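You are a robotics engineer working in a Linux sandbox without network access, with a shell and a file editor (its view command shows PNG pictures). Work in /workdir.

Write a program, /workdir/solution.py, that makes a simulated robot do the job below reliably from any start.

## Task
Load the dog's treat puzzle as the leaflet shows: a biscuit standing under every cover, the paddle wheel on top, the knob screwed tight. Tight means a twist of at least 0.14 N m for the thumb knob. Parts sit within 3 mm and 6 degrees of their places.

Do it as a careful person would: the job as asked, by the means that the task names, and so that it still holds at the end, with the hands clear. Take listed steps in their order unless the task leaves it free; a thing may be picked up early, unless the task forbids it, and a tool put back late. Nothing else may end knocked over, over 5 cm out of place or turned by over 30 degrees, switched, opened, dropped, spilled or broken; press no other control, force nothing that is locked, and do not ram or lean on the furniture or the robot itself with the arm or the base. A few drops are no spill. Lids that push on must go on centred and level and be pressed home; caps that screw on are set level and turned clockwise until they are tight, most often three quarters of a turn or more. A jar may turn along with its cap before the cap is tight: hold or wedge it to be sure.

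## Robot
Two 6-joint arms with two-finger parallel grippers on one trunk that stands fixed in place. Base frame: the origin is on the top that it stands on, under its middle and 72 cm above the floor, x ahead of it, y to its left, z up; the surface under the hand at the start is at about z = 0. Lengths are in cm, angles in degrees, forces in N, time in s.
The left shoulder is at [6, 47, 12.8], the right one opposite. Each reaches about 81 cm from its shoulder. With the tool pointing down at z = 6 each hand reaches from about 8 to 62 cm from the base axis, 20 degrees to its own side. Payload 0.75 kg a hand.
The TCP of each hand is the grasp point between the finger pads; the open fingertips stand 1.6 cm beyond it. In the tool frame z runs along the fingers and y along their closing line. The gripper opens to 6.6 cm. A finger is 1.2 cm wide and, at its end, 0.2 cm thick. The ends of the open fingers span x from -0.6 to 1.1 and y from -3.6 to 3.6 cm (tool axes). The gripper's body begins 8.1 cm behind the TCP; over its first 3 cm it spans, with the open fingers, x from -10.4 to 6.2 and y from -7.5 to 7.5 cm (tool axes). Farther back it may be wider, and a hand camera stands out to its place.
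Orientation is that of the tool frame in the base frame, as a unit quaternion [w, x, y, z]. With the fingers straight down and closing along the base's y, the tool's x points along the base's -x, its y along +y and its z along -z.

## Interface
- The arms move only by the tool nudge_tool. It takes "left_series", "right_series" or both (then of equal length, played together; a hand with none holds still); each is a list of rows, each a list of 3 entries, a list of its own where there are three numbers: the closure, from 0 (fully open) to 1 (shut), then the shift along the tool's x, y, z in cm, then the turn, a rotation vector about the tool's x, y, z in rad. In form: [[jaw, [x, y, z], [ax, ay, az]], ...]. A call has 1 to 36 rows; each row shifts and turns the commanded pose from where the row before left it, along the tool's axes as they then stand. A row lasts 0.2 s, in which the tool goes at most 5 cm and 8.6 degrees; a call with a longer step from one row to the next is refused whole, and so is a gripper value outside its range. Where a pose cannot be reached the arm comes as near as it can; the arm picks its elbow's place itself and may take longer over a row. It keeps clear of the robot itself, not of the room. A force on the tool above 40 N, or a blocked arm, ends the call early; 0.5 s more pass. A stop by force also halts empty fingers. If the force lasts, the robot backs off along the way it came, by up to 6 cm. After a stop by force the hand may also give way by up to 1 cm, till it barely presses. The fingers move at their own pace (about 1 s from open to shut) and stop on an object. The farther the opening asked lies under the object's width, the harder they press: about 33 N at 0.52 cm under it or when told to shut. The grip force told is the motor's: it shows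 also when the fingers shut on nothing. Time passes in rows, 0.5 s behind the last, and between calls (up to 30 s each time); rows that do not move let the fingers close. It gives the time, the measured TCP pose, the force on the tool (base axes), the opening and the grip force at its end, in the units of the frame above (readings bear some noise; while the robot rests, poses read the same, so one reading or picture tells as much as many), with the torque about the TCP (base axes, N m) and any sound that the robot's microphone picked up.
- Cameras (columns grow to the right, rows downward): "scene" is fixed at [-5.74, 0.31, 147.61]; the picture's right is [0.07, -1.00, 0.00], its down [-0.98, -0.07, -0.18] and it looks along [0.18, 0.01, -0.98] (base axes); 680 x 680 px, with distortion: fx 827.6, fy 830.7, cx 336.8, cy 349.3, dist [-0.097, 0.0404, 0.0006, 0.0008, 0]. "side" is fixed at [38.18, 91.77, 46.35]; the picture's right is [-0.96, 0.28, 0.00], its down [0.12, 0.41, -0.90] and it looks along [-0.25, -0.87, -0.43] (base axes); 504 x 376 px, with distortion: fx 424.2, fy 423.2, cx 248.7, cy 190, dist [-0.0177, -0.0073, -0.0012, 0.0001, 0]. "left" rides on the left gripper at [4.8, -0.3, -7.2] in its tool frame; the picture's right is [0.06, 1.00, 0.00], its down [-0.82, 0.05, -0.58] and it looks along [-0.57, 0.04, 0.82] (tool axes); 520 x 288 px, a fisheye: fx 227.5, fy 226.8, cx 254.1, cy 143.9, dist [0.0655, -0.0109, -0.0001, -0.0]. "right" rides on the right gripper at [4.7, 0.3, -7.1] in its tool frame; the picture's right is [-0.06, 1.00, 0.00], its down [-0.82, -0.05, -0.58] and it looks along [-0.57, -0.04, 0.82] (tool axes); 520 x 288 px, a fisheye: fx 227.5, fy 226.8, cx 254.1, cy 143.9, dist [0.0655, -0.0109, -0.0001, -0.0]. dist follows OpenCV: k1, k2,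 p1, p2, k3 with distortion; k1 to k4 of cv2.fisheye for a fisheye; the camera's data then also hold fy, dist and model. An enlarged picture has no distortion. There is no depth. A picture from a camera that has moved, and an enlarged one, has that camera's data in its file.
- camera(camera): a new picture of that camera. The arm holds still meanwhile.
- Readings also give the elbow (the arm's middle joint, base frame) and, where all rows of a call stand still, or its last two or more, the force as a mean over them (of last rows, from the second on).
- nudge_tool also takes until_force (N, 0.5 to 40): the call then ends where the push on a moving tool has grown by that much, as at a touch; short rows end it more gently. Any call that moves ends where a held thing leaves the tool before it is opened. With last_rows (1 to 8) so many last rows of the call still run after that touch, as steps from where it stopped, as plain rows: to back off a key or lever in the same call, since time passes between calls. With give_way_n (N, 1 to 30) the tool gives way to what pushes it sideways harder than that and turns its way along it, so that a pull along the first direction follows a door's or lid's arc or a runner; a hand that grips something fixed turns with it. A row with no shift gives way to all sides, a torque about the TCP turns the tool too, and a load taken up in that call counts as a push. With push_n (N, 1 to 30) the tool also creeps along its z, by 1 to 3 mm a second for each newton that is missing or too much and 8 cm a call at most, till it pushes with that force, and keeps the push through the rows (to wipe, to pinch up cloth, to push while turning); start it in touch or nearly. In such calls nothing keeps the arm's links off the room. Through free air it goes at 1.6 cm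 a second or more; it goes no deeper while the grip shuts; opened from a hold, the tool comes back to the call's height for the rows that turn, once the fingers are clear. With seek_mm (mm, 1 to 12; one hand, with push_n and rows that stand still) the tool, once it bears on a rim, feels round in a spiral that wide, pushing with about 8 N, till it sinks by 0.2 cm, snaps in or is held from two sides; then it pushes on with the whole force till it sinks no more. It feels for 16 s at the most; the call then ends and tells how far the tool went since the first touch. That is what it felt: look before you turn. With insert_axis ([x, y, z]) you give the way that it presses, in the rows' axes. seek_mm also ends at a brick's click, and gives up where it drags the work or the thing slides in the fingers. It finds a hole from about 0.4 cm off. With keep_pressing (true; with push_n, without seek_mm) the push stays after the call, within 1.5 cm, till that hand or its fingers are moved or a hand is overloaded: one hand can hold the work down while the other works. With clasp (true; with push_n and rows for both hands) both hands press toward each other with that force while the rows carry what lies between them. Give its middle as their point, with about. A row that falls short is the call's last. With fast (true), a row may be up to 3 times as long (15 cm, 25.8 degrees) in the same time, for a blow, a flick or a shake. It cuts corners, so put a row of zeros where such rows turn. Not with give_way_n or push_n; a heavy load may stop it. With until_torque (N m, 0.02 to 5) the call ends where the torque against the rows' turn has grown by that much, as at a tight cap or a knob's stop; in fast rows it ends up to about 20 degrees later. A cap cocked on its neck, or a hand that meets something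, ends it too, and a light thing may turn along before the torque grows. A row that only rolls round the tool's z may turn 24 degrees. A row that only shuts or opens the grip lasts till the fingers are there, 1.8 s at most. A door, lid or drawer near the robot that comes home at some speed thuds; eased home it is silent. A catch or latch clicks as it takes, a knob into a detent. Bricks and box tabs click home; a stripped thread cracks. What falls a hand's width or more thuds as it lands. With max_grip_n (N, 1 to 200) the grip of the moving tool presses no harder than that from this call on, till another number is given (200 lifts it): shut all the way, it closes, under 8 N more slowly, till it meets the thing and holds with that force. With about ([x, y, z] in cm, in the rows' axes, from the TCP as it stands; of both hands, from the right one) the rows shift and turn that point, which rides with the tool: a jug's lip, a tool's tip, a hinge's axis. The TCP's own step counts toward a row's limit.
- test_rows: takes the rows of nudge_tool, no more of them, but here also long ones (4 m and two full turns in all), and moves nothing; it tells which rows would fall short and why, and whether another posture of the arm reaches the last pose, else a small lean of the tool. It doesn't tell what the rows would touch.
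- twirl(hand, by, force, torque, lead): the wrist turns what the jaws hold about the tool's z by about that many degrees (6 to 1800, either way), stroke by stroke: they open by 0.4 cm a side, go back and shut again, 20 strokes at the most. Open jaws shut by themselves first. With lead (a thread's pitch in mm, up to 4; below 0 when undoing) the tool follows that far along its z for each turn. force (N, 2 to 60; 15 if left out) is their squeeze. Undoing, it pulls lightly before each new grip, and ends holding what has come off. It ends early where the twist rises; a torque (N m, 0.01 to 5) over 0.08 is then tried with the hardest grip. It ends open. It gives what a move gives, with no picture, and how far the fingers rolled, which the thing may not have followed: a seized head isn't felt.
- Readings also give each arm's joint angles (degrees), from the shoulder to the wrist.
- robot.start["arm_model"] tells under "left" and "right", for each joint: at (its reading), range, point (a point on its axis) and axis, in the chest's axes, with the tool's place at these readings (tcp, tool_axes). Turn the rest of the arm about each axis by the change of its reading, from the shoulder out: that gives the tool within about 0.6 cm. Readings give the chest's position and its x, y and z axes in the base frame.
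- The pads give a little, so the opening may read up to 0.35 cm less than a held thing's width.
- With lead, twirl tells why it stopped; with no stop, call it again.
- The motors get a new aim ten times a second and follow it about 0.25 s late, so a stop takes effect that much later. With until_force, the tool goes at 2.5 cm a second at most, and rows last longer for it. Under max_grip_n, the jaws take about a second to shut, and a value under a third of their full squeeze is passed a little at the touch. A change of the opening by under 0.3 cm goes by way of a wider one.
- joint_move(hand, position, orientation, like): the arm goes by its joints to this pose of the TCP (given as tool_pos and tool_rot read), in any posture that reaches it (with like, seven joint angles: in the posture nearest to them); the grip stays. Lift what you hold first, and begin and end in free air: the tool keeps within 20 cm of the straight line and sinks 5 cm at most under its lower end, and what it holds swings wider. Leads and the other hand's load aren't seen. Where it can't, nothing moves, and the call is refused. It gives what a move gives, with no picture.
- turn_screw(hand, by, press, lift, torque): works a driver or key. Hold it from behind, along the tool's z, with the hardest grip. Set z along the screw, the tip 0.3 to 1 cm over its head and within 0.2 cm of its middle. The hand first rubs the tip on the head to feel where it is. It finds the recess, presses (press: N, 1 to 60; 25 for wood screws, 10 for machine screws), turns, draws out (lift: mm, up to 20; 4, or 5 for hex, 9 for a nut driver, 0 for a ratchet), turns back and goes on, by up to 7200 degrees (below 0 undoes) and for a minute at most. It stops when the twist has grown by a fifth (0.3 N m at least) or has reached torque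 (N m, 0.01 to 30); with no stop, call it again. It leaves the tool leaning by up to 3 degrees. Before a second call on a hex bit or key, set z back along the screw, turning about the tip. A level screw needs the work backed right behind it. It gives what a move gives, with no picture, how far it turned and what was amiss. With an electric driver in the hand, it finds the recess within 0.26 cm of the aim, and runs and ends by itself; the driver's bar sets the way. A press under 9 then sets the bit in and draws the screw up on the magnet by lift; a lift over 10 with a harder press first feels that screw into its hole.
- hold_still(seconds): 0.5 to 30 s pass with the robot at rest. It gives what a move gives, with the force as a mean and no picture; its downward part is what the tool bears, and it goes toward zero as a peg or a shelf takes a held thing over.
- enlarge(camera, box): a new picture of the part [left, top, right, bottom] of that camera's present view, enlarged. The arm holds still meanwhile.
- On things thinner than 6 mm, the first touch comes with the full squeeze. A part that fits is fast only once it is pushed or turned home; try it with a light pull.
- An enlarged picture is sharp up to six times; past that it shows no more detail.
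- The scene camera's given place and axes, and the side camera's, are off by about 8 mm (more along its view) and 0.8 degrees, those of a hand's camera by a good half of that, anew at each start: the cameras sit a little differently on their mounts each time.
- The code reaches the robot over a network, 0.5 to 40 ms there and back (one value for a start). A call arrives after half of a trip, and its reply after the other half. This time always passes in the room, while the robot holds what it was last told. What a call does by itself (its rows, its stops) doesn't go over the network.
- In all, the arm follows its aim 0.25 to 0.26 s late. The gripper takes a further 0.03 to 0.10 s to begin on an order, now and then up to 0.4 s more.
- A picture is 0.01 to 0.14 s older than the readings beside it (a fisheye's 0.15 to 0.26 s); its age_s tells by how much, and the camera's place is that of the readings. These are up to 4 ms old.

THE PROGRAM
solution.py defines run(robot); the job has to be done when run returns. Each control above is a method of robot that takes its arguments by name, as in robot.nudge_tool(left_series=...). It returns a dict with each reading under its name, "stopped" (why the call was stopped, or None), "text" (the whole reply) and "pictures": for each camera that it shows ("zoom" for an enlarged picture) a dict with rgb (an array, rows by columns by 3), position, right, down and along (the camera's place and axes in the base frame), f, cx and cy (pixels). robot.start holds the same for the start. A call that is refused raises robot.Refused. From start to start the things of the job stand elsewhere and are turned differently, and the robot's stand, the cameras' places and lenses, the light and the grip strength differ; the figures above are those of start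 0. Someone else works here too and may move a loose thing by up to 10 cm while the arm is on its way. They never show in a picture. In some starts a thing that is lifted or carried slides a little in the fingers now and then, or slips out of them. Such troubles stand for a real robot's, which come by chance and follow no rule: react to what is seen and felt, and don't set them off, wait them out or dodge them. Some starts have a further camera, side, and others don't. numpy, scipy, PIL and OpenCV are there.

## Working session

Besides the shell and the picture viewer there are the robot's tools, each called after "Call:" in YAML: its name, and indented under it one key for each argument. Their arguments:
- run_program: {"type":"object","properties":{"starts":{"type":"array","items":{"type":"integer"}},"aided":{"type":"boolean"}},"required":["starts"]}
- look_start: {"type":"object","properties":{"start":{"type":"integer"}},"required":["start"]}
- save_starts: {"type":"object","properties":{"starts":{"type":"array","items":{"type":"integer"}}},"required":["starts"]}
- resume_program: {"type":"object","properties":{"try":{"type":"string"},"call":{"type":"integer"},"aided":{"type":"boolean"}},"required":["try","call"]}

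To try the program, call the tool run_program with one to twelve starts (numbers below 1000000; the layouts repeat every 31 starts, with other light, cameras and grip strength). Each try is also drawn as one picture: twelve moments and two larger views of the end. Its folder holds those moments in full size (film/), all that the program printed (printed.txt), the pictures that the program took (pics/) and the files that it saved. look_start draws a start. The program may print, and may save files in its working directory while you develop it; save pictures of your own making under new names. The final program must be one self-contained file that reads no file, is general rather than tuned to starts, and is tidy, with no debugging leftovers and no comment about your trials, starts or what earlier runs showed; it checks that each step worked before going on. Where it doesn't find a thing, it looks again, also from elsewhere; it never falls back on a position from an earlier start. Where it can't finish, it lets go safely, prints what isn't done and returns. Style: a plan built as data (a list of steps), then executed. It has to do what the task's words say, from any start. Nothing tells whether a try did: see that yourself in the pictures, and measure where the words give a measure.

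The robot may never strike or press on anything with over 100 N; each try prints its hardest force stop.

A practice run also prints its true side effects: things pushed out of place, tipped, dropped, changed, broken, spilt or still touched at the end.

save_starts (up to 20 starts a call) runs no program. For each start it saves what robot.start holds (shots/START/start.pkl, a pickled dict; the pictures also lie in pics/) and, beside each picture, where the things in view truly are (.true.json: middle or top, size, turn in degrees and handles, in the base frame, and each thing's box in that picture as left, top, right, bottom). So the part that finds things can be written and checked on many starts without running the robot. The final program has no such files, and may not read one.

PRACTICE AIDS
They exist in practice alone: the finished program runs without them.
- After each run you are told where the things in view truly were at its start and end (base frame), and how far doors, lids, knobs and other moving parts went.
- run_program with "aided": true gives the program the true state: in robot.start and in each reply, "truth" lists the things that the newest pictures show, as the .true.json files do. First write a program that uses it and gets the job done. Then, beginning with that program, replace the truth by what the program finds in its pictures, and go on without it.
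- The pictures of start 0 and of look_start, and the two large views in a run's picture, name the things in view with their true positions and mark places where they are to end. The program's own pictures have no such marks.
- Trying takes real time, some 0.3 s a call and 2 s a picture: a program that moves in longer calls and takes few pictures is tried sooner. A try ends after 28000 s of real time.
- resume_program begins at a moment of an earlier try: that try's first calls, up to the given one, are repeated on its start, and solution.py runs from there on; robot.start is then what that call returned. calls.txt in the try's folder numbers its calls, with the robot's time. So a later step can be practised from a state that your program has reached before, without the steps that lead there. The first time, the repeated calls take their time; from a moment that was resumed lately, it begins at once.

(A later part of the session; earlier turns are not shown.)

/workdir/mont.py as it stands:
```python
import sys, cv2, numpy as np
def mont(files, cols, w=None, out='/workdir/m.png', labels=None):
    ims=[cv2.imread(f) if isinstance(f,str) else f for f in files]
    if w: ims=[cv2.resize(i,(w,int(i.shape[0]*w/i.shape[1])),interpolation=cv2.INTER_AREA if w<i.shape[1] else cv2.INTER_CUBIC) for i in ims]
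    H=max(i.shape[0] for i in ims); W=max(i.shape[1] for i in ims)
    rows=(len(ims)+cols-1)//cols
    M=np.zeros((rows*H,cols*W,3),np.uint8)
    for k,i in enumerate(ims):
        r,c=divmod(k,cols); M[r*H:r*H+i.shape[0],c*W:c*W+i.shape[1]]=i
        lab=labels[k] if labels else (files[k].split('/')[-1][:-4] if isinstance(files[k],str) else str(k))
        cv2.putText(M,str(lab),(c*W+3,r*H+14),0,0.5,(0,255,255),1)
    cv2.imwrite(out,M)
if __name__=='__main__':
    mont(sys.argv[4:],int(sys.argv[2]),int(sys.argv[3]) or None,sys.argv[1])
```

Call:
run_program:
  starts: [500,503,506,509,512,515,518,521,524,527,530,533]
  aided: false

```text
start 500: the program ran to its end; ended at 1050 s after 824 calls; force stops 0; side effects: none; picture: runs/026_start500/film.png
truly, at the start (base frame, cm): treat puzzle board middle [35.4, -5.2, 4.2], turned 1.0 degrees; dog biscuit middle [15.9, 35.0, 1.3], turned -123.0 degrees; round cover middle [36.4, -39.3, 1.8], turned 114.0 degrees; dog biscuit middle [9.8, -7.8, 1.3], turned 72.0 degrees; square cover middle [16.0, -24.6, 1.8], turned -141.0 degrees; dog biscuit middle [17.4, 4.8, 1.3], turned 44.0 degrees; hexagonal cover middle [22.0, -49.3, 1.8], turned -123.0 degrees; dog biscuit middle [7.5, 16.0, 1.3], turned -32.0 degrees; round cover middle [24.4, -35.8, 1.8], turned -14.0 degrees; dog biscuit middle [6.2, 9.4, 1.3], turned 6.0 degrees; square cover middle [44.3, -33.2, 1.8], turned -11.0 degrees; dog biscuit middle [26.8, 23.9, 2.0], turned 178.0 degrees; hexagonal cover middle [34.7, -47.1, 1.8], turned 171.0 degrees; spinner hub middle [17.7, -14.4, 2.0], turned 115.0 degrees; paddle wheel middle [41.5, 20.3, 0.8], turned -91.0 degrees; thumb knob middle [13.1, -32.8, 1.0], turned 97.0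 degrees
truly, at the end (base frame, cm): treat puzzle board middle [35.4, -5.2, 4.2], turned 1.0 degrees; dog biscuit middle [31.1, 2.1, 3.3], turned -165.0 degrees; round cover middle [27.0, -5.3, 3.8], turned 145.0 degrees; dog biscuit middle [31.4, -12.4, 3.3], turned 44.0 degrees; square cover middle [31.4, -12.5, 3.8], turned -89.0 degrees; dog biscuit middle [39.8, -12.4, 3.3], turned 3.0 degrees; hexagonal cover middle [39.8, -12.3, 3.8], turned -59.0 degrees; dog biscuit middle [27.0, -5.3, 3.3], turned -16.0 degrees; round cover middle [43.8, -5.0, 3.8], turned 168.0 degrees; dog biscuit middle [43.8, -4.9, 3.3], turned -178.0 degrees; square cover middle [39.5, 2.2, 3.8], turned 91.0 degrees; dog biscuit middle [39.5, 2.2, 3.3], turned 166.0 degrees; hexagonal cover middle [31.1, 2.1, 3.8], turned -179.0 degrees; spinner hub middle [35.4, -5.2, 4.0], turned 58.0 degrees; paddle wheel middle [35.5, -7.3, 6.7], turned -178.0 degrees; thumb knob middle [35.4, -5.2, 8.5], turned -89.0 degrees
Setback at 'put the paddle wheel on top': the left arm's move was cut short (stopped in row 10 (left hand): the held thing left the tool; the commanded pose is now the measured one)
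The puzzle is loaded.

start 503: the program ran to its end; ended at 1029 s after 789 calls; force stops 0; side effects: none; picture: runs/026_start503/film.png
truly, at the start (base frame, cm): treat puzzle board middle [31.0, -2.5, 4.2], turned -95.0 degrees; dog biscuit middle [20.8, 37.6, 1.3], turned 12.0 degrees; round cover middle [30.1, -24.1, 1.8], turned -61.0 degrees; dog biscuit middle [13.2, 15.0, 1.3], turned 136.0 degrees; square cover middle [40.8, -44.7, 1.8], turned 152.0 degrees; dog biscuit middle [33.1, 24.5, 0.9], turned 96.0 degrees; hexagonal cover middle [14.2, -31.4, 1.8], turned 169.0 degrees; dog biscuit middle [49.1, 9.2, 1.3], turned 146.0 degrees; round cover middle [24.6, -33.6, 1.8], turned -94.0 degrees; dog biscuit middle [48.2, -0.6, 1.3], turned 64.0 degrees; square cover middle [38.1, -25.4, 1.8], turned -169.0 degrees; dog biscuit middle [10.8, 4.5, 1.3], turned -53.0 degrees; hexagonal cover middle [31.3, -39.6, 1.8], turned 118.0 degrees; spinner hub middle [47.2, -23.9, 2.0], turned 179.0 degrees; paddle wheel middle [42.6, 24.2, 0.8], turned 91.0 degrees; thumb knob middle [13.4, -18.9, 1.0], turned 99.0 degrees
truly, at the end (base frame, cm): treat puzzle board middle [30.9, -2.5, 4.2], turned -95.0 degrees; dog biscuit middle [31.7, 5.8, 3.3], turned -7.0 degrees; round cover middle [30.2, -10.8, 3.8], turned -42.0 degrees; dog biscuit middle [38.6, 1.0, 3.3], turned 161.0 degrees; square cover middle [24.1, 2.4, 3.8], turned -5.0 degrees; dog biscuit middle [24.0, 2.3, 3.3], turned -155.0 degrees; hexagonal cover middle [38.4, 1.1, 3.8], turned -95.0 degrees; dog biscuit middle [23.3, -5.9, 3.3], turned 5.0 degrees; round cover middle [31.6, 5.9, 3.8], turned 96.0 degrees; dog biscuit middle [30.0, -10.9, 3.3], turned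 -76.0 degrees; square cover middle [37.7, -7.3, 3.8], turned 175.0 degrees; dog biscuit middle [37.7, -7.3, 3.3], turned -86.0 degrees; hexagonal cover middle [23.3, -6.0, 3.8], turned 145.0 degrees; spinner hub middle [30.9, -2.5, 4.0], turned 144.0 degrees; paddle wheel middle [29.8, -4.2, 6.7], turned 145.0 degrees; thumb knob middle [30.9, -2.5, 8.5], turned -121.0 degrees
The puzzle is loaded.

start 506: the program ran to its end; ended at 1062 s after 838 calls; force stops 0; side effects: none; picture: runs/026_start506/film.png
truly, at the start (base frame, cm): treat puzzle board middle [23.5, -1.7, 4.2], turned -179.0 degrees; dog biscuit middle [7.0, 11.4, 1.3], turned -15.0 degrees; round cover middle [24.7, -35.5, 1.8], turned 147.0 degrees; dog biscuit middle [40.5, -0.5, 1.3], turned -154.0 degrees; square cover middle [37.3, -26.8, 1.8], turned -177.0 degrees; dog biscuit middle [26.1, 20.3, 2.0], turned -123.0 degrees; hexagonal cover middle [12.2, -24.8, 1.8], turned 105.0 degrees; dog biscuit middle [14.2, 22.9, 1.3], turned 56.0 degrees; round cover middle [24.3, -27.0, 1.8], turned 166.0 degrees; dog biscuit middle [44.3, 9.9, 1.3], turned -25.0 degrees; square cover middle [45.8, -0.7, 1.8], turned 172.0 degrees; dog biscuit middle [11.6, 16.0, 1.3], turned 130.0 degrees; hexagonal cover middle [45.9, -27.5, 1.8], turned 15.0 degrees; spinner hub middle [44.0, -16.8, 2.0], turned 106.0 degrees; paddle wheel middle [41.8, 28.5, 0.8], turned -2.0 degrees; thumb knob middle [31.6, -46.4, 1.0], turned 134.0 degrees
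truly, at the end (base frame, cm): treat puzzle board middle [23.5, -1.7, 4.2], turned -179.0 degrees; dog biscuit middle [31.8, -1.6, 3.3], turned 16.0 degrees; round cover middle [15.1, -1.8, 3.8], turned -119.0 degrees; dog biscuit middle [27.7, -9.1, 3.3], turned -137.0 degrees; square cover middle [19.4, -9.0, 3.8], turned -89.0 degrees; dog biscuit middle [27.5, 5.6, 3.3], turned -122.0 degrees; hexagonal cover middle [27.9, -8.9, 3.8], turned 62.0 degrees; dog biscuit middle [19.4, -9.3, 3.3], turned 58.0 degrees; round cover middle [31.9, -1.5, 3.8], turned -178.0 degrees; dog biscuit middle [19.1, 5.5, 3.3], turned 64.0 degrees; square cover middle [27.6, 5.7, 3.8], turned -88.0 degrees; dog biscuit middle [15.0, -2.0, 3.3], turned 131.0 degrees; hexagonal cover middle [19.1, 5.5, 3.8], turned -179.0 degrees; spinner hub middle [26.5, -1.4, 4.0], turned -58.0 degrees; paddle wheel middle [41.8, 28.5, 0.8], turned -2.0 degrees; thumb knob middle [31.6, -46.4, 1.0], turned 134.0 degrees
Setback at 'slide the hub onto the post': the right arm's move was cut short (stopped in row 27 (right hand): the held thing left the tool; the commanded pose is now the measured one)
Setback at 'slide the hub onto the post': no loose spinner hub was found
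Setback at 'slide the hub onto the post': no loose spinner hub was found
Setback at 'slide the hub onto the post': no loose spinner hub was found
Setback at 'slide the hub onto the post': no loose spinner hub was found
Setback at 'slide the hub onto the post': no loose spinner hub was found
Setback at 'slide the hub onto the post': no loose spinner hub was found
Setback at 'slide the hub onto the post': no loose spinner hub was found
Not done: slide the hub onto the post; put the paddle wheel on top; set the knob on the post; screw the knob tight; check the whole puzzle

start 509: the program ran to its end; ended at 957 s after 759 calls; force stops 0; side effects: none; picture: runs/026_start509/film.png
truly, at the start (base frame, cm): treat puzzle board middle [35.6, -1.7, 4.2], turned -93.0 degrees; dog biscuit middle [9.5, 3.0, 2.0], turned 146.0 degrees; round cover middle [15.4, -35.7, 1.8], turned 113.0 degrees; dog biscuit middle [13.2, -5.2, 1.3], turned -17.0 degrees; square cover middle [27.0, -20.4, 1.8], turned -179.0 degrees; dog biscuit middle [22.3, 28.6, 1.3], turned 32.0 degrees; hexagonal cover middle [24.1, -33.6, 1.8], turned -92.0 degrees; dog biscuit middle [9.1, 31.0, 1.3], turned -135.0 degrees; round cover middle [37.1, -47.0, 1.8], turned -11.0 degrees; dog biscuit middle [47.3, 37.3, 1.3], turned 177.0 degrees; square cover middle [33.8, -32.8, 1.8], turned -71.0 degrees; dog biscuit middle [17.6, 31.3, 1.3], turned -12.0 degrees; hexagonal cover middle [9.7, -16.0, 1.8], turned -151.0 degrees; spinner hub middle [36.3, -21.8, 2.0], turned 132.0 degrees; paddle wheel middle [36.5, 22.1, 0.8], turned 1.0 degrees; thumb knob middle [26.9, -46.3, 1.0], turned 91.0 degrees
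truly, at the end (base frame, cm): treat puzzle board middle [35.6, -1.8, 4.2], turned -93.0 degrees; dog biscuit middle [42.6, -6.3, 3.3], turned -126.0 degrees; round cover middle [36.1, 6.6, 3.8], turned -101.0 degrees; dog biscuit middle [35.1, -10.0, 3.3], turned -35.0 degrees; square cover middle [42.6, -6.3, 3.8], turned -93.0 degrees; dog biscuit middle [28.2, -5.5, 3.3], turned 13.0 degrees; hexagonal cover middle [43.1, 2.1, 3.8], turned 148.0 degrees; dog biscuit middle [36.1, 6.6, 3.3], turned -47.0 degrees; round cover middle [35.2, -10.1, 3.8], turned 47.0 degrees; dog biscuit middle [43.2, 2.2, 3.3], turned 173.0 degrees; square cover middle [28.6, 2.8, 3.8], turned -93.0 degrees; dog biscuit middle [28.6, 2.9, 3.3], turned -30.0 degrees; hexagonal cover middle [28.2, -5.5, 3.8], turned -153.0 degrees; spinner hub middle [35.6, -1.8, 4.0], turned 53.0 degrees; paddle wheel middle [34.7, 0.1, 6.7], turned 27.0 degrees; thumb knob middle [35.6, -1.8, 8.5], turned -118.0 degrees
The puzzle is loaded.

start 512: the program ran to its end; ended at 1060 s after 845 calls; force stops 0; side effects: none; picture: runs/026_start512/film.png
truly, at the start (base frame, cm): treat puzzle board middle [31.7, -4.3, 4.2], turned -91.0 degrees; dog biscuit middle [25.1, 19.2, 2.0], turned 168.0 degrees; round cover middle [10.1, -18.9, 1.8], turned -180.0 degrees; dog biscuit middle [38.2, 14.7, 1.3], turned 52.0 degrees; square cover middle [10.5, -7.8, 1.8], turned -104.0 degrees; dog biscuit middle [14.4, 5.1, 1.3], turned 42.0 degrees; hexagonal cover middle [44.3, -31.5, 1.8], turned -177.0 degrees; dog biscuit middle [20.0, 19.8, 2.0], turned -12.0 degrees; round cover middle [27.8, -36.1, 1.8], turned 176.0 degrees; dog biscuit middle [12.7, -0.4, 1.3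], turned 135.0 degrees; square cover middle [28.9, -23.8, 1.8], turned 127.0 degrees; dog biscuit middle [14.6, 15.9, 0.9], turned -75.0 degrees; hexagonal cover middle [28.0, -46.9, 1.8], turned -33.0 degrees; spinner hub middle [39.0, -24.0, 2.0], turned -25.0 degrees; paddle wheel middle [40.1, 27.2, 0.8], turned 92.0 degrees; thumb knob middle [13.8, -32.9, 1.0], turned 121.0 degrees
truly, at the end (base frame, cm): treat puzzle board middle [31.7, -4.3, 4.2], turned -91.0 degrees; dog biscuit middle [24.7, 0.0, 3.3], turned 153.0 degrees; round cover middle [31.7, -12.6, 3.8], turned 150.0 degrees; dog biscuit middle [39.1, -0.2, 3.3], turned 38.0 degrees; square cover middle [39.0, -8.5, 3.8], turned -91.0 degrees; dog biscuit middle [24.5, -8.4, 3.3], turned 26.0 degrees; hexagonal cover middle [39.0, -0.1, 3.8], turned -30.0 degrees; dog biscuit middle [31.8, 4.1, 3.3], turned -13.0 degrees; round cover middle [31.8, 4.1, 3.8], turned 160.0 degrees; dog biscuit middle [31.6, -12.6, 3.3], turned 161.0 degrees; square cover middle [24.5, 0.1, 3.8], turned 179.0 degrees; dog biscuit middle [39.1, -8.6, 3.3], turned -45.0 degrees; hexagonal cover middle [24.4, -8.3, 3.8], turned 29.0 degrees; spinner hub middle [31.7, -4.3, 4.0], turned -40.0 degrees; paddle wheel middle [30.8, -2.4, 6.7], turned 26.0 degrees; thumb knob middle [31.7, -4.3, 8.5], turned 4.0 degrees
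Setback at 'stand a biscuit in every well': the biscuit is no longer where it was
The puzzle is loaded.

start 515: the program ran to its end; ended at 898 s after 721 calls; force stops 0; side effects: none; picture: runs/026_start515/film.png
truly, at the start (base frame, cm): treat puzzle board middle [32.0, -2.7, 4.2], turned -90.0 degrees; dog biscuit middle [28.9, 33.0, 2.0], turned -42.0 degrees; round cover middle [37.8, -19.7, 1.8], turned 120.0 degrees; dog biscuit middle [14.4, -7.8, 1.3], turned 113.0 degrees; square cover middle [35.5, -28.8, 1.8], turned -174.0 degrees; dog biscuit middle [27.9, 14.3, 0.9], turned -179.0 degrees; hexagonal cover middle [18.5, -21.4, 1.8], turned 84.0 degrees; dog biscuit middle [5.1, 16.1, 1.3], turned -97.0 degrees; round cover middle [25.4, -23.4, 1.8], turned -82.0 degrees; dog biscuit middle [16.3, 3.3, 1.3], turned -152.0 degrees; square cover middle [20.4, -36.0, 1.8], turned -127.0 degrees; dog biscuit middle [24.5, 24.4, 2.0], turned 8.0 degrees; hexagonal cover middle [42.0, -33.3, 1.8], turned 107.0 degrees; spinner hub middle [45.8, -24.5, 2.0], turned -60.0 degrees; paddle wheel middle [41.9, 23.3, 0.8], turned 90.0 degrees; thumb knob middle [39.2, -44.0, 1.0], turned -142.0 degrees
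truly, at the end (base frame, cm): treat puzzle board middle [31.8, -3.0, 4.2], turned -90.0 degrees; round cover middle [31.8, -11.4, 3.8], turned 135.0 degrees; dog biscuit middle [31.7, -11.4, 3.3], turned 99.0 degrees; square cover middle [39.0, -7.2, 3.8], turned -90.0 degrees; dog biscuit middle [31.7, 5.3, 3.3], turned 1.0 degrees; hexagonal cover middle [39.1, 1.2, 3.8], turned 150.0 degrees; dog biscuit middle [39.2, 1.1, 3.3], turned -67.0 degrees; round cover middle [31.8, 5.4, 3.8], turned -67.0 degrees; dog biscuit middle [39.1, -7.1, 3.3], turned 178.0 degrees; square cover middle [24.6, 1.2, 3.8], turned -90.0 degrees; dog biscuit middle [24.6, 1.1, 3.3], turned -6.0 degrees; hexagonal cover middle [24.5, -7.2, 3.8], turned 29.0 degrees; spinner hub middle [31.8, -3.0, 4.0], turned 91.0 degrees; paddle wheel middle [30.8, -1.3, 6.7], turned 30.0 degrees; thumb knob middle [31.8, -3.0, 8.5], turned 127.0 degrees; biscuit plate middle [26.7, 25.4, 0.4], turned -92.0 degrees
The puzzle is loaded.

start 518: the program ran to its end; ended at 1053 s after 834 calls; force stops 0; side effects: none; picture: runs/026_start518/film.png
truly, at the start (base frame, cm): treat puzzle board middle [27.8, 3.8, 4.2], turned -92.0 degrees; dog biscuit middle [17.3, 37.9, 1.3], turned -26.0 degrees; round cover middle [34.1, -19.9, 1.8], turned -135.0 degrees; dog biscuit middle [4.0, 8.4, 1.3], turned -5.0 degrees; square cover middle [36.0, -41.3, 1.8], turned -46.0 degrees; dog biscuit middle [10.7, -1.0, 1.3], turned 120.0 degrees; hexagonal cover middle [22.0, -32.0, 1.8], turned -154.0 degrees; dog biscuit middle [44.5, 11.8, 1.3], turned 68.0 degrees; round cover middle [32.5, -27.1, 1.8], turned 91.0 degrees; dog biscuit middle [21.6, 41.2, 1.3], turned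 -123.0 degrees; square cover middle [8.5, -32.4, 1.8], turned -18.0 degrees; dog biscuit middle [10.6, 10.5, 1.3], turned -135.0 degrees; hexagonal cover middle [21.9, -17.9, 1.8], turned -144.0 degrees; spinner hub middle [40.4, -26.7, 2.0], turned -84.0 degrees; paddle wheel middle [35.9, 27.9, 0.8], turned 91.0 degrees; thumb knob middle [23.2, -24.9, 1.0], turned 170.0 degrees
truly, at the end (base frame, cm): treat puzzle board middle [27.9, 3.8, 4.2], turned -92.0 degrees; round cover middle [27.6, -4.6, 3.8], turned -122.0 degrees; dog biscuit middle [28.3, 12.0, 3.3], turned 8.0 degrees; square cover middle [34.9, -0.7, 3.8], turned -92.0 degrees; dog biscuit middle [27.6, -4.6, 3.3], turned 133.0 degrees; hexagonal cover middle [35.2, 7.8, 3.8], turned 88.0 degrees; dog biscuit middle [20.8, 8.2, 3.3], turned -173.0 degrees; round cover middle [28.1, 12.2, 3.8], turned -76.0 degrees; square cover middle [20.8, 8.3, 3.8], turned 88.0 degrees; dog biscuit middle [35.1, -0.6, 3.3], turned -121.0 degrees; hexagonal cover middle [20.5, -0.1, 3.8], turned -152.0 degrees; spinner hub middle [27.9, 3.8, 4.0], turned 125.0 degrees; paddle wheel middle [26.8, 2.0, 6.7], turned 148.0 degrees; thumb knob middle [27.9, 3.8, 8.5], turned -118.0 degrees; biscuit plate middle [20.5, 27.3, 0.4], turned -90.0 degrees; leaflet middle [57.2, 24.8, 13.3], turned 90.0 degrees
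Setback at 'stand a biscuit in every well': the left arm's move was cut short (out of reach)
The puzzle is loaded.

start 521: the program ran to its end; ended at 1168 s after 893 calls; force stops 0; side effects: none; picture: runs/026_start521/film.png
truly, at the start (base frame, cm): treat puzzle board middle [32.0, 2.3, 4.2], turned -90.0 degrees; dog biscuit middle [20.3, 33.7, 2.0], turned -9.0 degrees; round cover middle [23.4, -39.1, 1.8], turned 12.0 degrees; dog biscuit middle [17.0, 19.7, 0.9], turned -70.0 degrees; square cover middle [21.5, -21.7, 1.8], turned -150.0 degrees; dog biscuit middle [13.8, 11.4, 1.3], turned 39.0 degrees; hexagonal cover middle [19.2, -30.0, 1.8], turned -7.0 degrees; dog biscuit middle [11.3, 20.6, 1.3], turned -44.0 degrees; round cover middle [13.8, -10.8, 1.8], turned 177.0 degrees; dog biscuit middle [48.7, 9.4, 1.3], turned 14.0 degrees; square cover middle [41.7, -33.6, 1.8], turned -155.0 degrees; dog biscuit middle [29.8, 31.9, 2.0], turned -179.0 degrees; hexagonal cover middle [12.3, -3.3, 1.8], turned -51.0 degrees; spinner hub middle [44.3, -23.0, 2.0], turned -9.0 degrees; paddle wheel middle [41.8, 29.4, 0.8], turned 89.0 degrees; thumb knob middle [41.7, -14.0, 1.0], turned 106.0 degrees
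truly, at the end (base frame, cm): treat puzzle board middle [32.0, 2.3, 4.2], turned -90.0 degrees; dog biscuit middle [39.4, 6.5, 3.3], turned -9.0 degrees; round cover middle [32.0, -6.1, 3.8], turned 57.0 degrees; dog biscuit middle [32.0, -6.0, 3.3], turned -45.0 degrees; square cover middle [24.8, 6.6, 3.8], turned -90.0 degrees; dog biscuit middle [32.1, 10.8, 3.3], turned 67.0 degrees; hexagonal cover middle [24.7, -1.8, 3.8], turned -30.0 degrees; dog biscuit middle [24.7, -1.8, 3.3], turned -29.0 degrees; round cover middle [32.0, 10.7, 3.8], turned -138.0 degrees; dog biscuit middle [39.3, -1.8, 3.3], turned -90.0 degrees; square cover middle [39.3, -1.9, 3.8], turned -90.0 degrees; dog biscuit middle [24.7, 6.6, 3.3], turned 151.0 degrees; hexagonal cover middle [39.3, 6.5, 3.8], turned -30.0 degrees; spinner hub middle [31.9, 2.3, 4.0], turned 153.0 degrees; paddle wheel middle [30.9, 0.6, 6.7], turned 149.0 degrees; thumb knob middle [32.0, 2.3, 8.5], turned 127.0 degrees
Setback at 'put a cover over every biscuit': the square cover is no longer where it was
The puzzle is loaded.

start 524: the program ran to its end; ended at 1053 s after 829 calls; force stops 0; side effects: none; picture: runs/026_start524/film.png
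truly, at the start (base frame, cm): treat puzzle board middle [32.5, -1.6, 4.2], turned -85.0 degrees; dog biscuit middle [23.4, 21.6, 2.0], turned 99.0 degrees; round cover middle [34.2, -32.8, 1.8], turned 169.0 degrees; dog biscuit middle [40.0, 38.1, 1.3], turned 98.0 degrees; square cover middle [23.8, -45.0, 1.8], turned -148.0 degrees; dog biscuit middle [14.1, 15.2, 1.3], turned -171.0 degrees; hexagonal cover middle [45.8, -36.8, 1.8], turned -64.0 degrees; dog biscuit middle [8.6, 18.8, 1.3], turned -26.0 degrees; round cover middle [4.6, -22.3, 1.8], turned 55.0 degrees; dog biscuit middle [21.3, 14.6, 2.0], turned -7.0 degrees; square cover middle [34.2, -50.4, 1.8], turned 96.0 degrees; dog biscuit middle [16.8, 26.2, 1.3], turned -106.0 degrees; hexagonal cover middle [25.9, -29.3, 1.8], turned -138.0 degrees; spinner hub middle [34.7, -26.7, 2.0], turned 120.0 degrees; paddle wheel middle [42.6, 22.5, 0.8], turned 91.0 degrees; thumb knob middle [43.4, -20.4, 1.0], turned 121.0 degrees
truly, at the end (base frame, cm): treat puzzle board middle [32.6, -1.6, 4.2], turned -85.0 degrees; dog biscuit middle [25.0, 2.0, 3.3], turned 90.0 degrees; round cover middle [33.3, -10.0, 3.8], turned -171.0 degrees; dog biscuit middle [40.2, -5.3, 3.3], turned 4.0 degrees; square cover middle [40.2, -5.2, 3.8], turned 5.0 degrees; dog biscuit middle [33.3, -9.9, 3.3], turned 134.0 degrees; hexagonal cover middle [39.4, 3.2, 3.8], turned -85.0 degrees; dog biscuit middle [32.0, 6.7, 3.3], turned 9.0 degrees; round cover middle [31.9, 6.8, 3.8], turned -133.0 degrees; dog biscuit middle [39.5, 3.3, 3.3], turned -2.0 degrees; square cover middle [25.0, 2.0, 3.8], turned -175.0 degrees; dog biscuit middle [25.8, -6.3, 3.3], turned -116.0 degrees; hexagonal cover middle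 [25.7, -6.3, 3.8], turned -145.0 degrees; spinner hub middle [32.5, -1.7, 4.0], turned 65.0 degrees; paddle wheel middle [31.4, 0.1, 6.7], turned 34.0 degrees; thumb knob middle [32.6, -1.6, 8.5], turned 10.0 degrees
Setback at 'stand a biscuit in every well': the biscuit is no longer where it was
The puzzle is loaded.

start 527: the program ran to its end; ended at 942 s after 747 calls; force stops 0; side effects: none; picture: runs/026_start527/film.png
truly, at the start (base frame, cm): treat puzzle board middle [29.5, 2.4, 4.2], turned -176.0 degrees; dog biscuit middle [23.0, 38.6, 0.9], turned -4.0 degrees; round cover middle [43.2, -22.2, 1.8], turned -37.0 degrees; dog biscuit middle [39.9, 39.4, 1.3], turned 117.0 degrees; square cover middle [28.3, -34.9, 1.8], turned -98.0 degrees; dog biscuit middle [10.1, 9.8, 1.3], turned -140.0 degrees; hexagonal cover middle [24.3, -27.6, 1.8], turned 84.0 degrees; dog biscuit middle [8.7, 21.0, 1.3], turned 17.0 degrees; round cover middle [12.1, -22.1, 1.8], turned -132.0 degrees; dog biscuit middle [7.5, 27.9, 1.3], turned 11.0 degrees; square cover middle [10.4, -5.0, 1.8], turned 103.0 degrees; dog biscuit middle [19.8, 22.9, 2.0], turned -90.0 degrees; hexagonal cover middle [28.9, -18.5, 1.8], turned -64.0 degrees; spinner hub middle [46.7, 6.6, 2.0], turned 172.0 degrees; paddle wheel middle [40.3, 26.9, 0.8], turned 87.0 degrees; thumb knob middle [44.4, -32.3, 1.0], turned 104.0 degrees
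truly, at the end (base frame, cm): treat puzzle board middle [29.5, 2.4, 4.2], turned -176.0 degrees; round cover middle [37.9, 2.9, 3.8], turned 12.0 degrees; dog biscuit middle [38.0, 2.9, 3.3], turned 105.0 degrees; square cover middle [25.7, -5.1, 3.8], turned 4.0 degrees; dog biscuit middle [24.9, 9.3, 3.3], turned -106.0 degrees; hexagonal cover middle [24.9, 9.4, 3.8], turned -57.0 degrees; dog biscuit middle [21.2, 1.8, 3.3], turned 34.0 degrees; round cover middle [21.1, 2.0, 3.8], turned -115.0 degrees; dog biscuit middle [33.2, 9.8, 3.3], turned 45.0 degrees; square cover middle [33.3, 9.9, 3.8], turned 93.0 degrees; dog biscuit middle [25.9, -5.2, 3.3], turned -101.0 degrees; hexagonal cover middle [34.2, -4.6, 3.8], turned -56.0 degrees; spinner hub middle [29.6, 2.4, 4.0], turned 8.0 degrees; paddle wheel middle [31.3, 3.5, 6.7], turned -57.0 degrees; thumb knob middle [29.5, 2.4, 8.5], turned 99.0 degrees; biscuit plate middle [23.6, 27.1, 0.4], turned -96.0 degrees
The puzzle is loaded.

start 530: the program ran to its end; ended at 1170 s after 872 calls; force stops 0; side effects: none; picture: runs/026_start530/film.png
truly, at the start (base frame, cm): treat puzzle board middle [33.2, -4.3, 4.2], turned 88.0 degrees; dog biscuit middle [45.3, 37.1, 1.3], turned -69.0 degrees; round cover middle [45.7, -23.0, 1.8], turned -77.0 degrees; dog biscuit middle [16.9, 36.2, 1.3], turned 114.0 degrees; square cover middle [23.7, -35.6, 1.8], turned 2.0 degrees; dog biscuit middle [25.1, 34.4, 1.3], turned 158.0 degrees; hexagonal cover middle [41.2, -44.8, 1.8], turned -170.0 degrees; dog biscuit middle [11.4, 10.4, 1.3], turned 82.0 degrees; round cover middle [26.1, -26.3, 1.8], turned 92.0 degrees; dog biscuit middle [16.4, 11.4, 1.3], turned 133.0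 degrees; square cover middle [24.5, -44.1, 1.8], turned -53.0 degrees; dog biscuit middle [32.6, 35.1, 1.3], turned -139.0 degrees; hexagonal cover middle [17.5, -22.3, 1.8], turned 50.0 degrees; spinner hub middle [39.4, -28.1, 2.0], turned 44.0 degrees; paddle wheel middle [42.5, 22.1, 0.8], turned 87.0 degrees; thumb knob middle [44.5, -34.8, 1.0], turned 148.0 degrees
truly, at the end (base frame, cm): treat puzzle board middle [33.2, -4.3, 4.2], turned 88.0 degrees; dog biscuit middle [25.6, -8.3, 3.3], turned 154.0 degrees; round cover middle [33.6, 4.1, 3.8], turned -64.0 degrees; dog biscuit middle [40.5, -0.5, 3.3], turned -112.0 degrees; square cover middle [26.2, 0.3, 3.8], turned 87.0 degrees; dog biscuit middle [26.1, 0.2, 3.3], turned 126.0 degrees; hexagonal cover middle [25.8, -8.1, 3.8], turned 27.0 degrees; dog biscuit middle [32.7, -12.7, 3.3], turned 50.0 degrees; round cover middle [32.9, -12.7, 3.8], turned 105.0 degrees; dog biscuit middle [40.3, -8.7, 3.3], turned 100.0 degrees; square cover middle [40.4, -8.8, 3.8], turned -3.0 degrees; hexagonal cover middle [40.7, -0.4, 3.8], turned 147.0 degrees; spinner hub middle [33.2, -4.3, 4.0], turned 87.0 degrees; paddle wheel middle [32.3, -2.5, 6.7], turned 28.0 degrees; thumb knob middle [33.2, -4.3, 8.5], turned -175.0 degrees; biscuit plate middle [25.5, 22.3, 0.4], turned -90.0 degrees
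Setback at 'put a cover over every biscuit': the square cover is no longer where it was
The puzzle is loaded.

start 533: the program ran to its end; ended at 1043 s after 826 calls; force stops 0; side effects: none; picture: runs/026_start533/film.png
truly, at the start (base frame, cm): treat puzzle board middle [32.0, -2.7, 4.2], turned -90.0 degrees; dog biscuit middle [10.4, 1.1, 1.3], turned -166.0 degrees; round cover middle [18.4, -32.4, 1.8], turned 34.0 degrees; dog biscuit middle [20.8, 32.7, 2.0], turned 163.0 degrees; square cover middle [37.9, -30.4, 1.8], turned -155.0 degrees; dog biscuit middle [25.2, 14.9, 0.9], turned -179.0 degrees; hexagonal cover middle [14.2, -13.1, 1.8], turned -3.0 degrees; dog biscuit middle [11.9, 30.2, 1.3], turned 9.0 degrees; round cover middle [36.9, -39.4, 1.8], turned 105.0 degrees; dog biscuit middle [14.3, 7.9, 1.3], turned 95.0 degrees; square cover middle [29.5, -44.7, 1.8], turned 180.0 degrees; dog biscuit middle [49.7, 3.3, 1.3], turned 76.0 degrees; hexagonal cover middle [42.0, -22.1, 1.8], turned -17.0 degrees; spinner hub middle [7.5, -17.8, 2.0], turned -42.0 degrees; paddle wheel middle [41.2, 25.6, 0.8], turned 97.0 degrees; thumb knob middle [19.7, -48.2, 1.0], turned 161.0 degrees
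truly, at the end (base frame, cm): treat puzzle board middle [31.9, -2.8, 4.2], turned -90.0 degrees; dog biscuit middle [31.9, -11.2, 3.3], turned -165.0 degrees; round cover middle [31.9, 5.7, 3.8], turned -84.0 degrees; dog biscuit middle [39.3, 1.4, 3.3], turned 149.0 degrees; square cover middle [39.2, -6.9, 3.8], turned 180.0 degrees; dog biscuit middle [31.8, 5.5, 3.3], turned -74.0 degrees; hexagonal cover middle [24.6, -6.9, 3.8], turned -30.0 degrees; dog biscuit middle [24.8, 1.4, 3.3], turned -34.0 degrees; round cover middle [31.9, -11.2, 3.8], turned 136.0 degrees; dog biscuit middle [39.2, -6.8, 3.3], turned 56.0 degrees; square cover middle [24.6, 1.5, 3.8], turned -90.0 degrees; dog biscuit middle [24.5, -7.0, 3.3], turned 76.0 degrees; hexagonal cover middle [39.2, 1.5, 3.8], turned 30.0 degrees; spinner hub middle [31.9, -2.7, 4.0], turned -13.0 degrees; paddle wheel middle [30.9, -0.9, 6.7], turned 30.0 degrees; thumb knob middle [31.9, -2.8, 8.5], turned 122.0 degrees
Setback at 'stand a biscuit in every well': the biscuit is no longer where it was
The puzzle is loaded.
```

```bash
cd /workdir; md5sum solution.py dev/final_v1.txt; ls runs/026_start506/pics/*.png | xargs -n1 basename | sort -n | tr '\n' ' ' | sed 's/.png//g' | cut -c900-1900; ls shots | tr '\n' ' '
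```

```text
ad697f0581ae88ee9e78708a7e2f6fcd  solution.py
ad697f0581ae88ee9e78708a7e2f6fcd  dev/final_v1.txt
57_zoom 458_left 471_zoom 475_zoom 476_left 482_zoom 494_left 497_left 500_left 503_left 506_left 510_left 513_left 516_left 519_left 523_right 526_right 529_right 532_right 535_right 538_right 541_right 545_right 548_right 552_left 555_left 558_left 561_left 564_left 567_left 571_left 574_left 577_left 581_right 584_right 587_right 590_right 593_right 596_right 599_right 602_right 605_right 610_left 613_left 616_left 619_left 622_left 625_left 628_left 631_left 634_left 639_right 642_right 645_right 648_right 651_right 654_right 657_right 660_right 663_right 668_left 671_left 674_left 677_left 680_left 683_left 686_left 689_left 692_left 696_right 699_right 702_right 705_right 708_right 712_right 715_right 718_right 721_right 725_left 728_left 731_left 734_left 737_left 740_left 743_left 747_left 750_left 754_right 757_right 760_right 763_right 766_right 769_right 772_right 775_right 778_right 783_left 786_left 789_left 792_left 795_left 798_left 801_left 804_left 807_left 811_right 81
0 1 10 11 12 13 14 15 16 17 18 19 2 22 26 3 4 5 6 7 8 9 
```

Call:
save_starts:
  starts: [506,500,518]

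```text
shots/506: start.pkl, pics/000_scene.true.json, pics/000_right.true.json, pics/000_left.true.json, pics/000_side.true.json
shots/500: start.pkl, pics/000_scene.true.json, pics/000_right.true.json, pics/000_left.true.json, pics/000_side.true.json
shots/518: start.pkl, pics/000_scene.true.json, pics/000_right.true.json, pics/000_left.true.json, pics/000_side.true.json
```

```bash
cd /workdir; export OMP_NUM_THREADS=1 OPENBLAS_NUM_THREADS=1; P=runs/026_start506/pics; python mont.py m.png 3 440 $P/482_zoom.png $P/500_left.png $P/503_left.png $P/506_left.png $P/510_left.png $P/513_left.png $P/529_right.png $P/532_right.png $P/535_right.png $P/538_right.png $P/541_right.png $P/545_right.png; cd dev; (time timeout 500 python replay.py 026_start506 506 607) 2>&1 | tail -8; python tl.py 026_start506_replay 0 9999 1 | grep "CHOOSE\|TROUBLE\|calib" | cut -c1-130 | tail -8
```

```text
end at 494_left.png

real	0m35.345s
user	0m34.904s
sys	0m0.330s
350 CHOOSE biscuit left cost 0.4 tilt 16 at [43.9 10.  -0. ] lean 0 -> [18.8  5.4] relay False
389 CHOOSE round cover right cost 0.0 tilt 0 at [ 23.7 -27.   -0. ] lean 0 -> [31.5 -1.6] relay False
430 CHOOSE square cover right cost 0.0 tilt 0 at [ 36.9 -26.7  -0. ] lean 0 -> [19.1 -9.1] relay False
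470 CHOOSE hexagonal cover right cost 0.3 tilt 8 at [ 11.7 -24.8  -0. ] lean 0 -> [27.4 -9. ] relay False
507 CHOOSE round cover right cost 0.4 tilt 8 at [ 24.2 -35.5  -0. ] lean 0 -> [14.7 -2. ] relay False
585 CHOOSE hexagonal cover right cost 2.1 tilt 16 at [ 45.4 -27.5   0.1] lean 0 -> [18.8  5.4] relay False
625 CHOOSE square cover left cost 2.5 tilt 16 at [45.4 -0.7  0. ] lean 0 -> [27.2  5.6] relay False
668 CHOOSE spinner hub right cost 0.8 tilt 8 at [ 43.5 -16.9   0.2] lean 0 -> [23.1 -1.7] relay False
```

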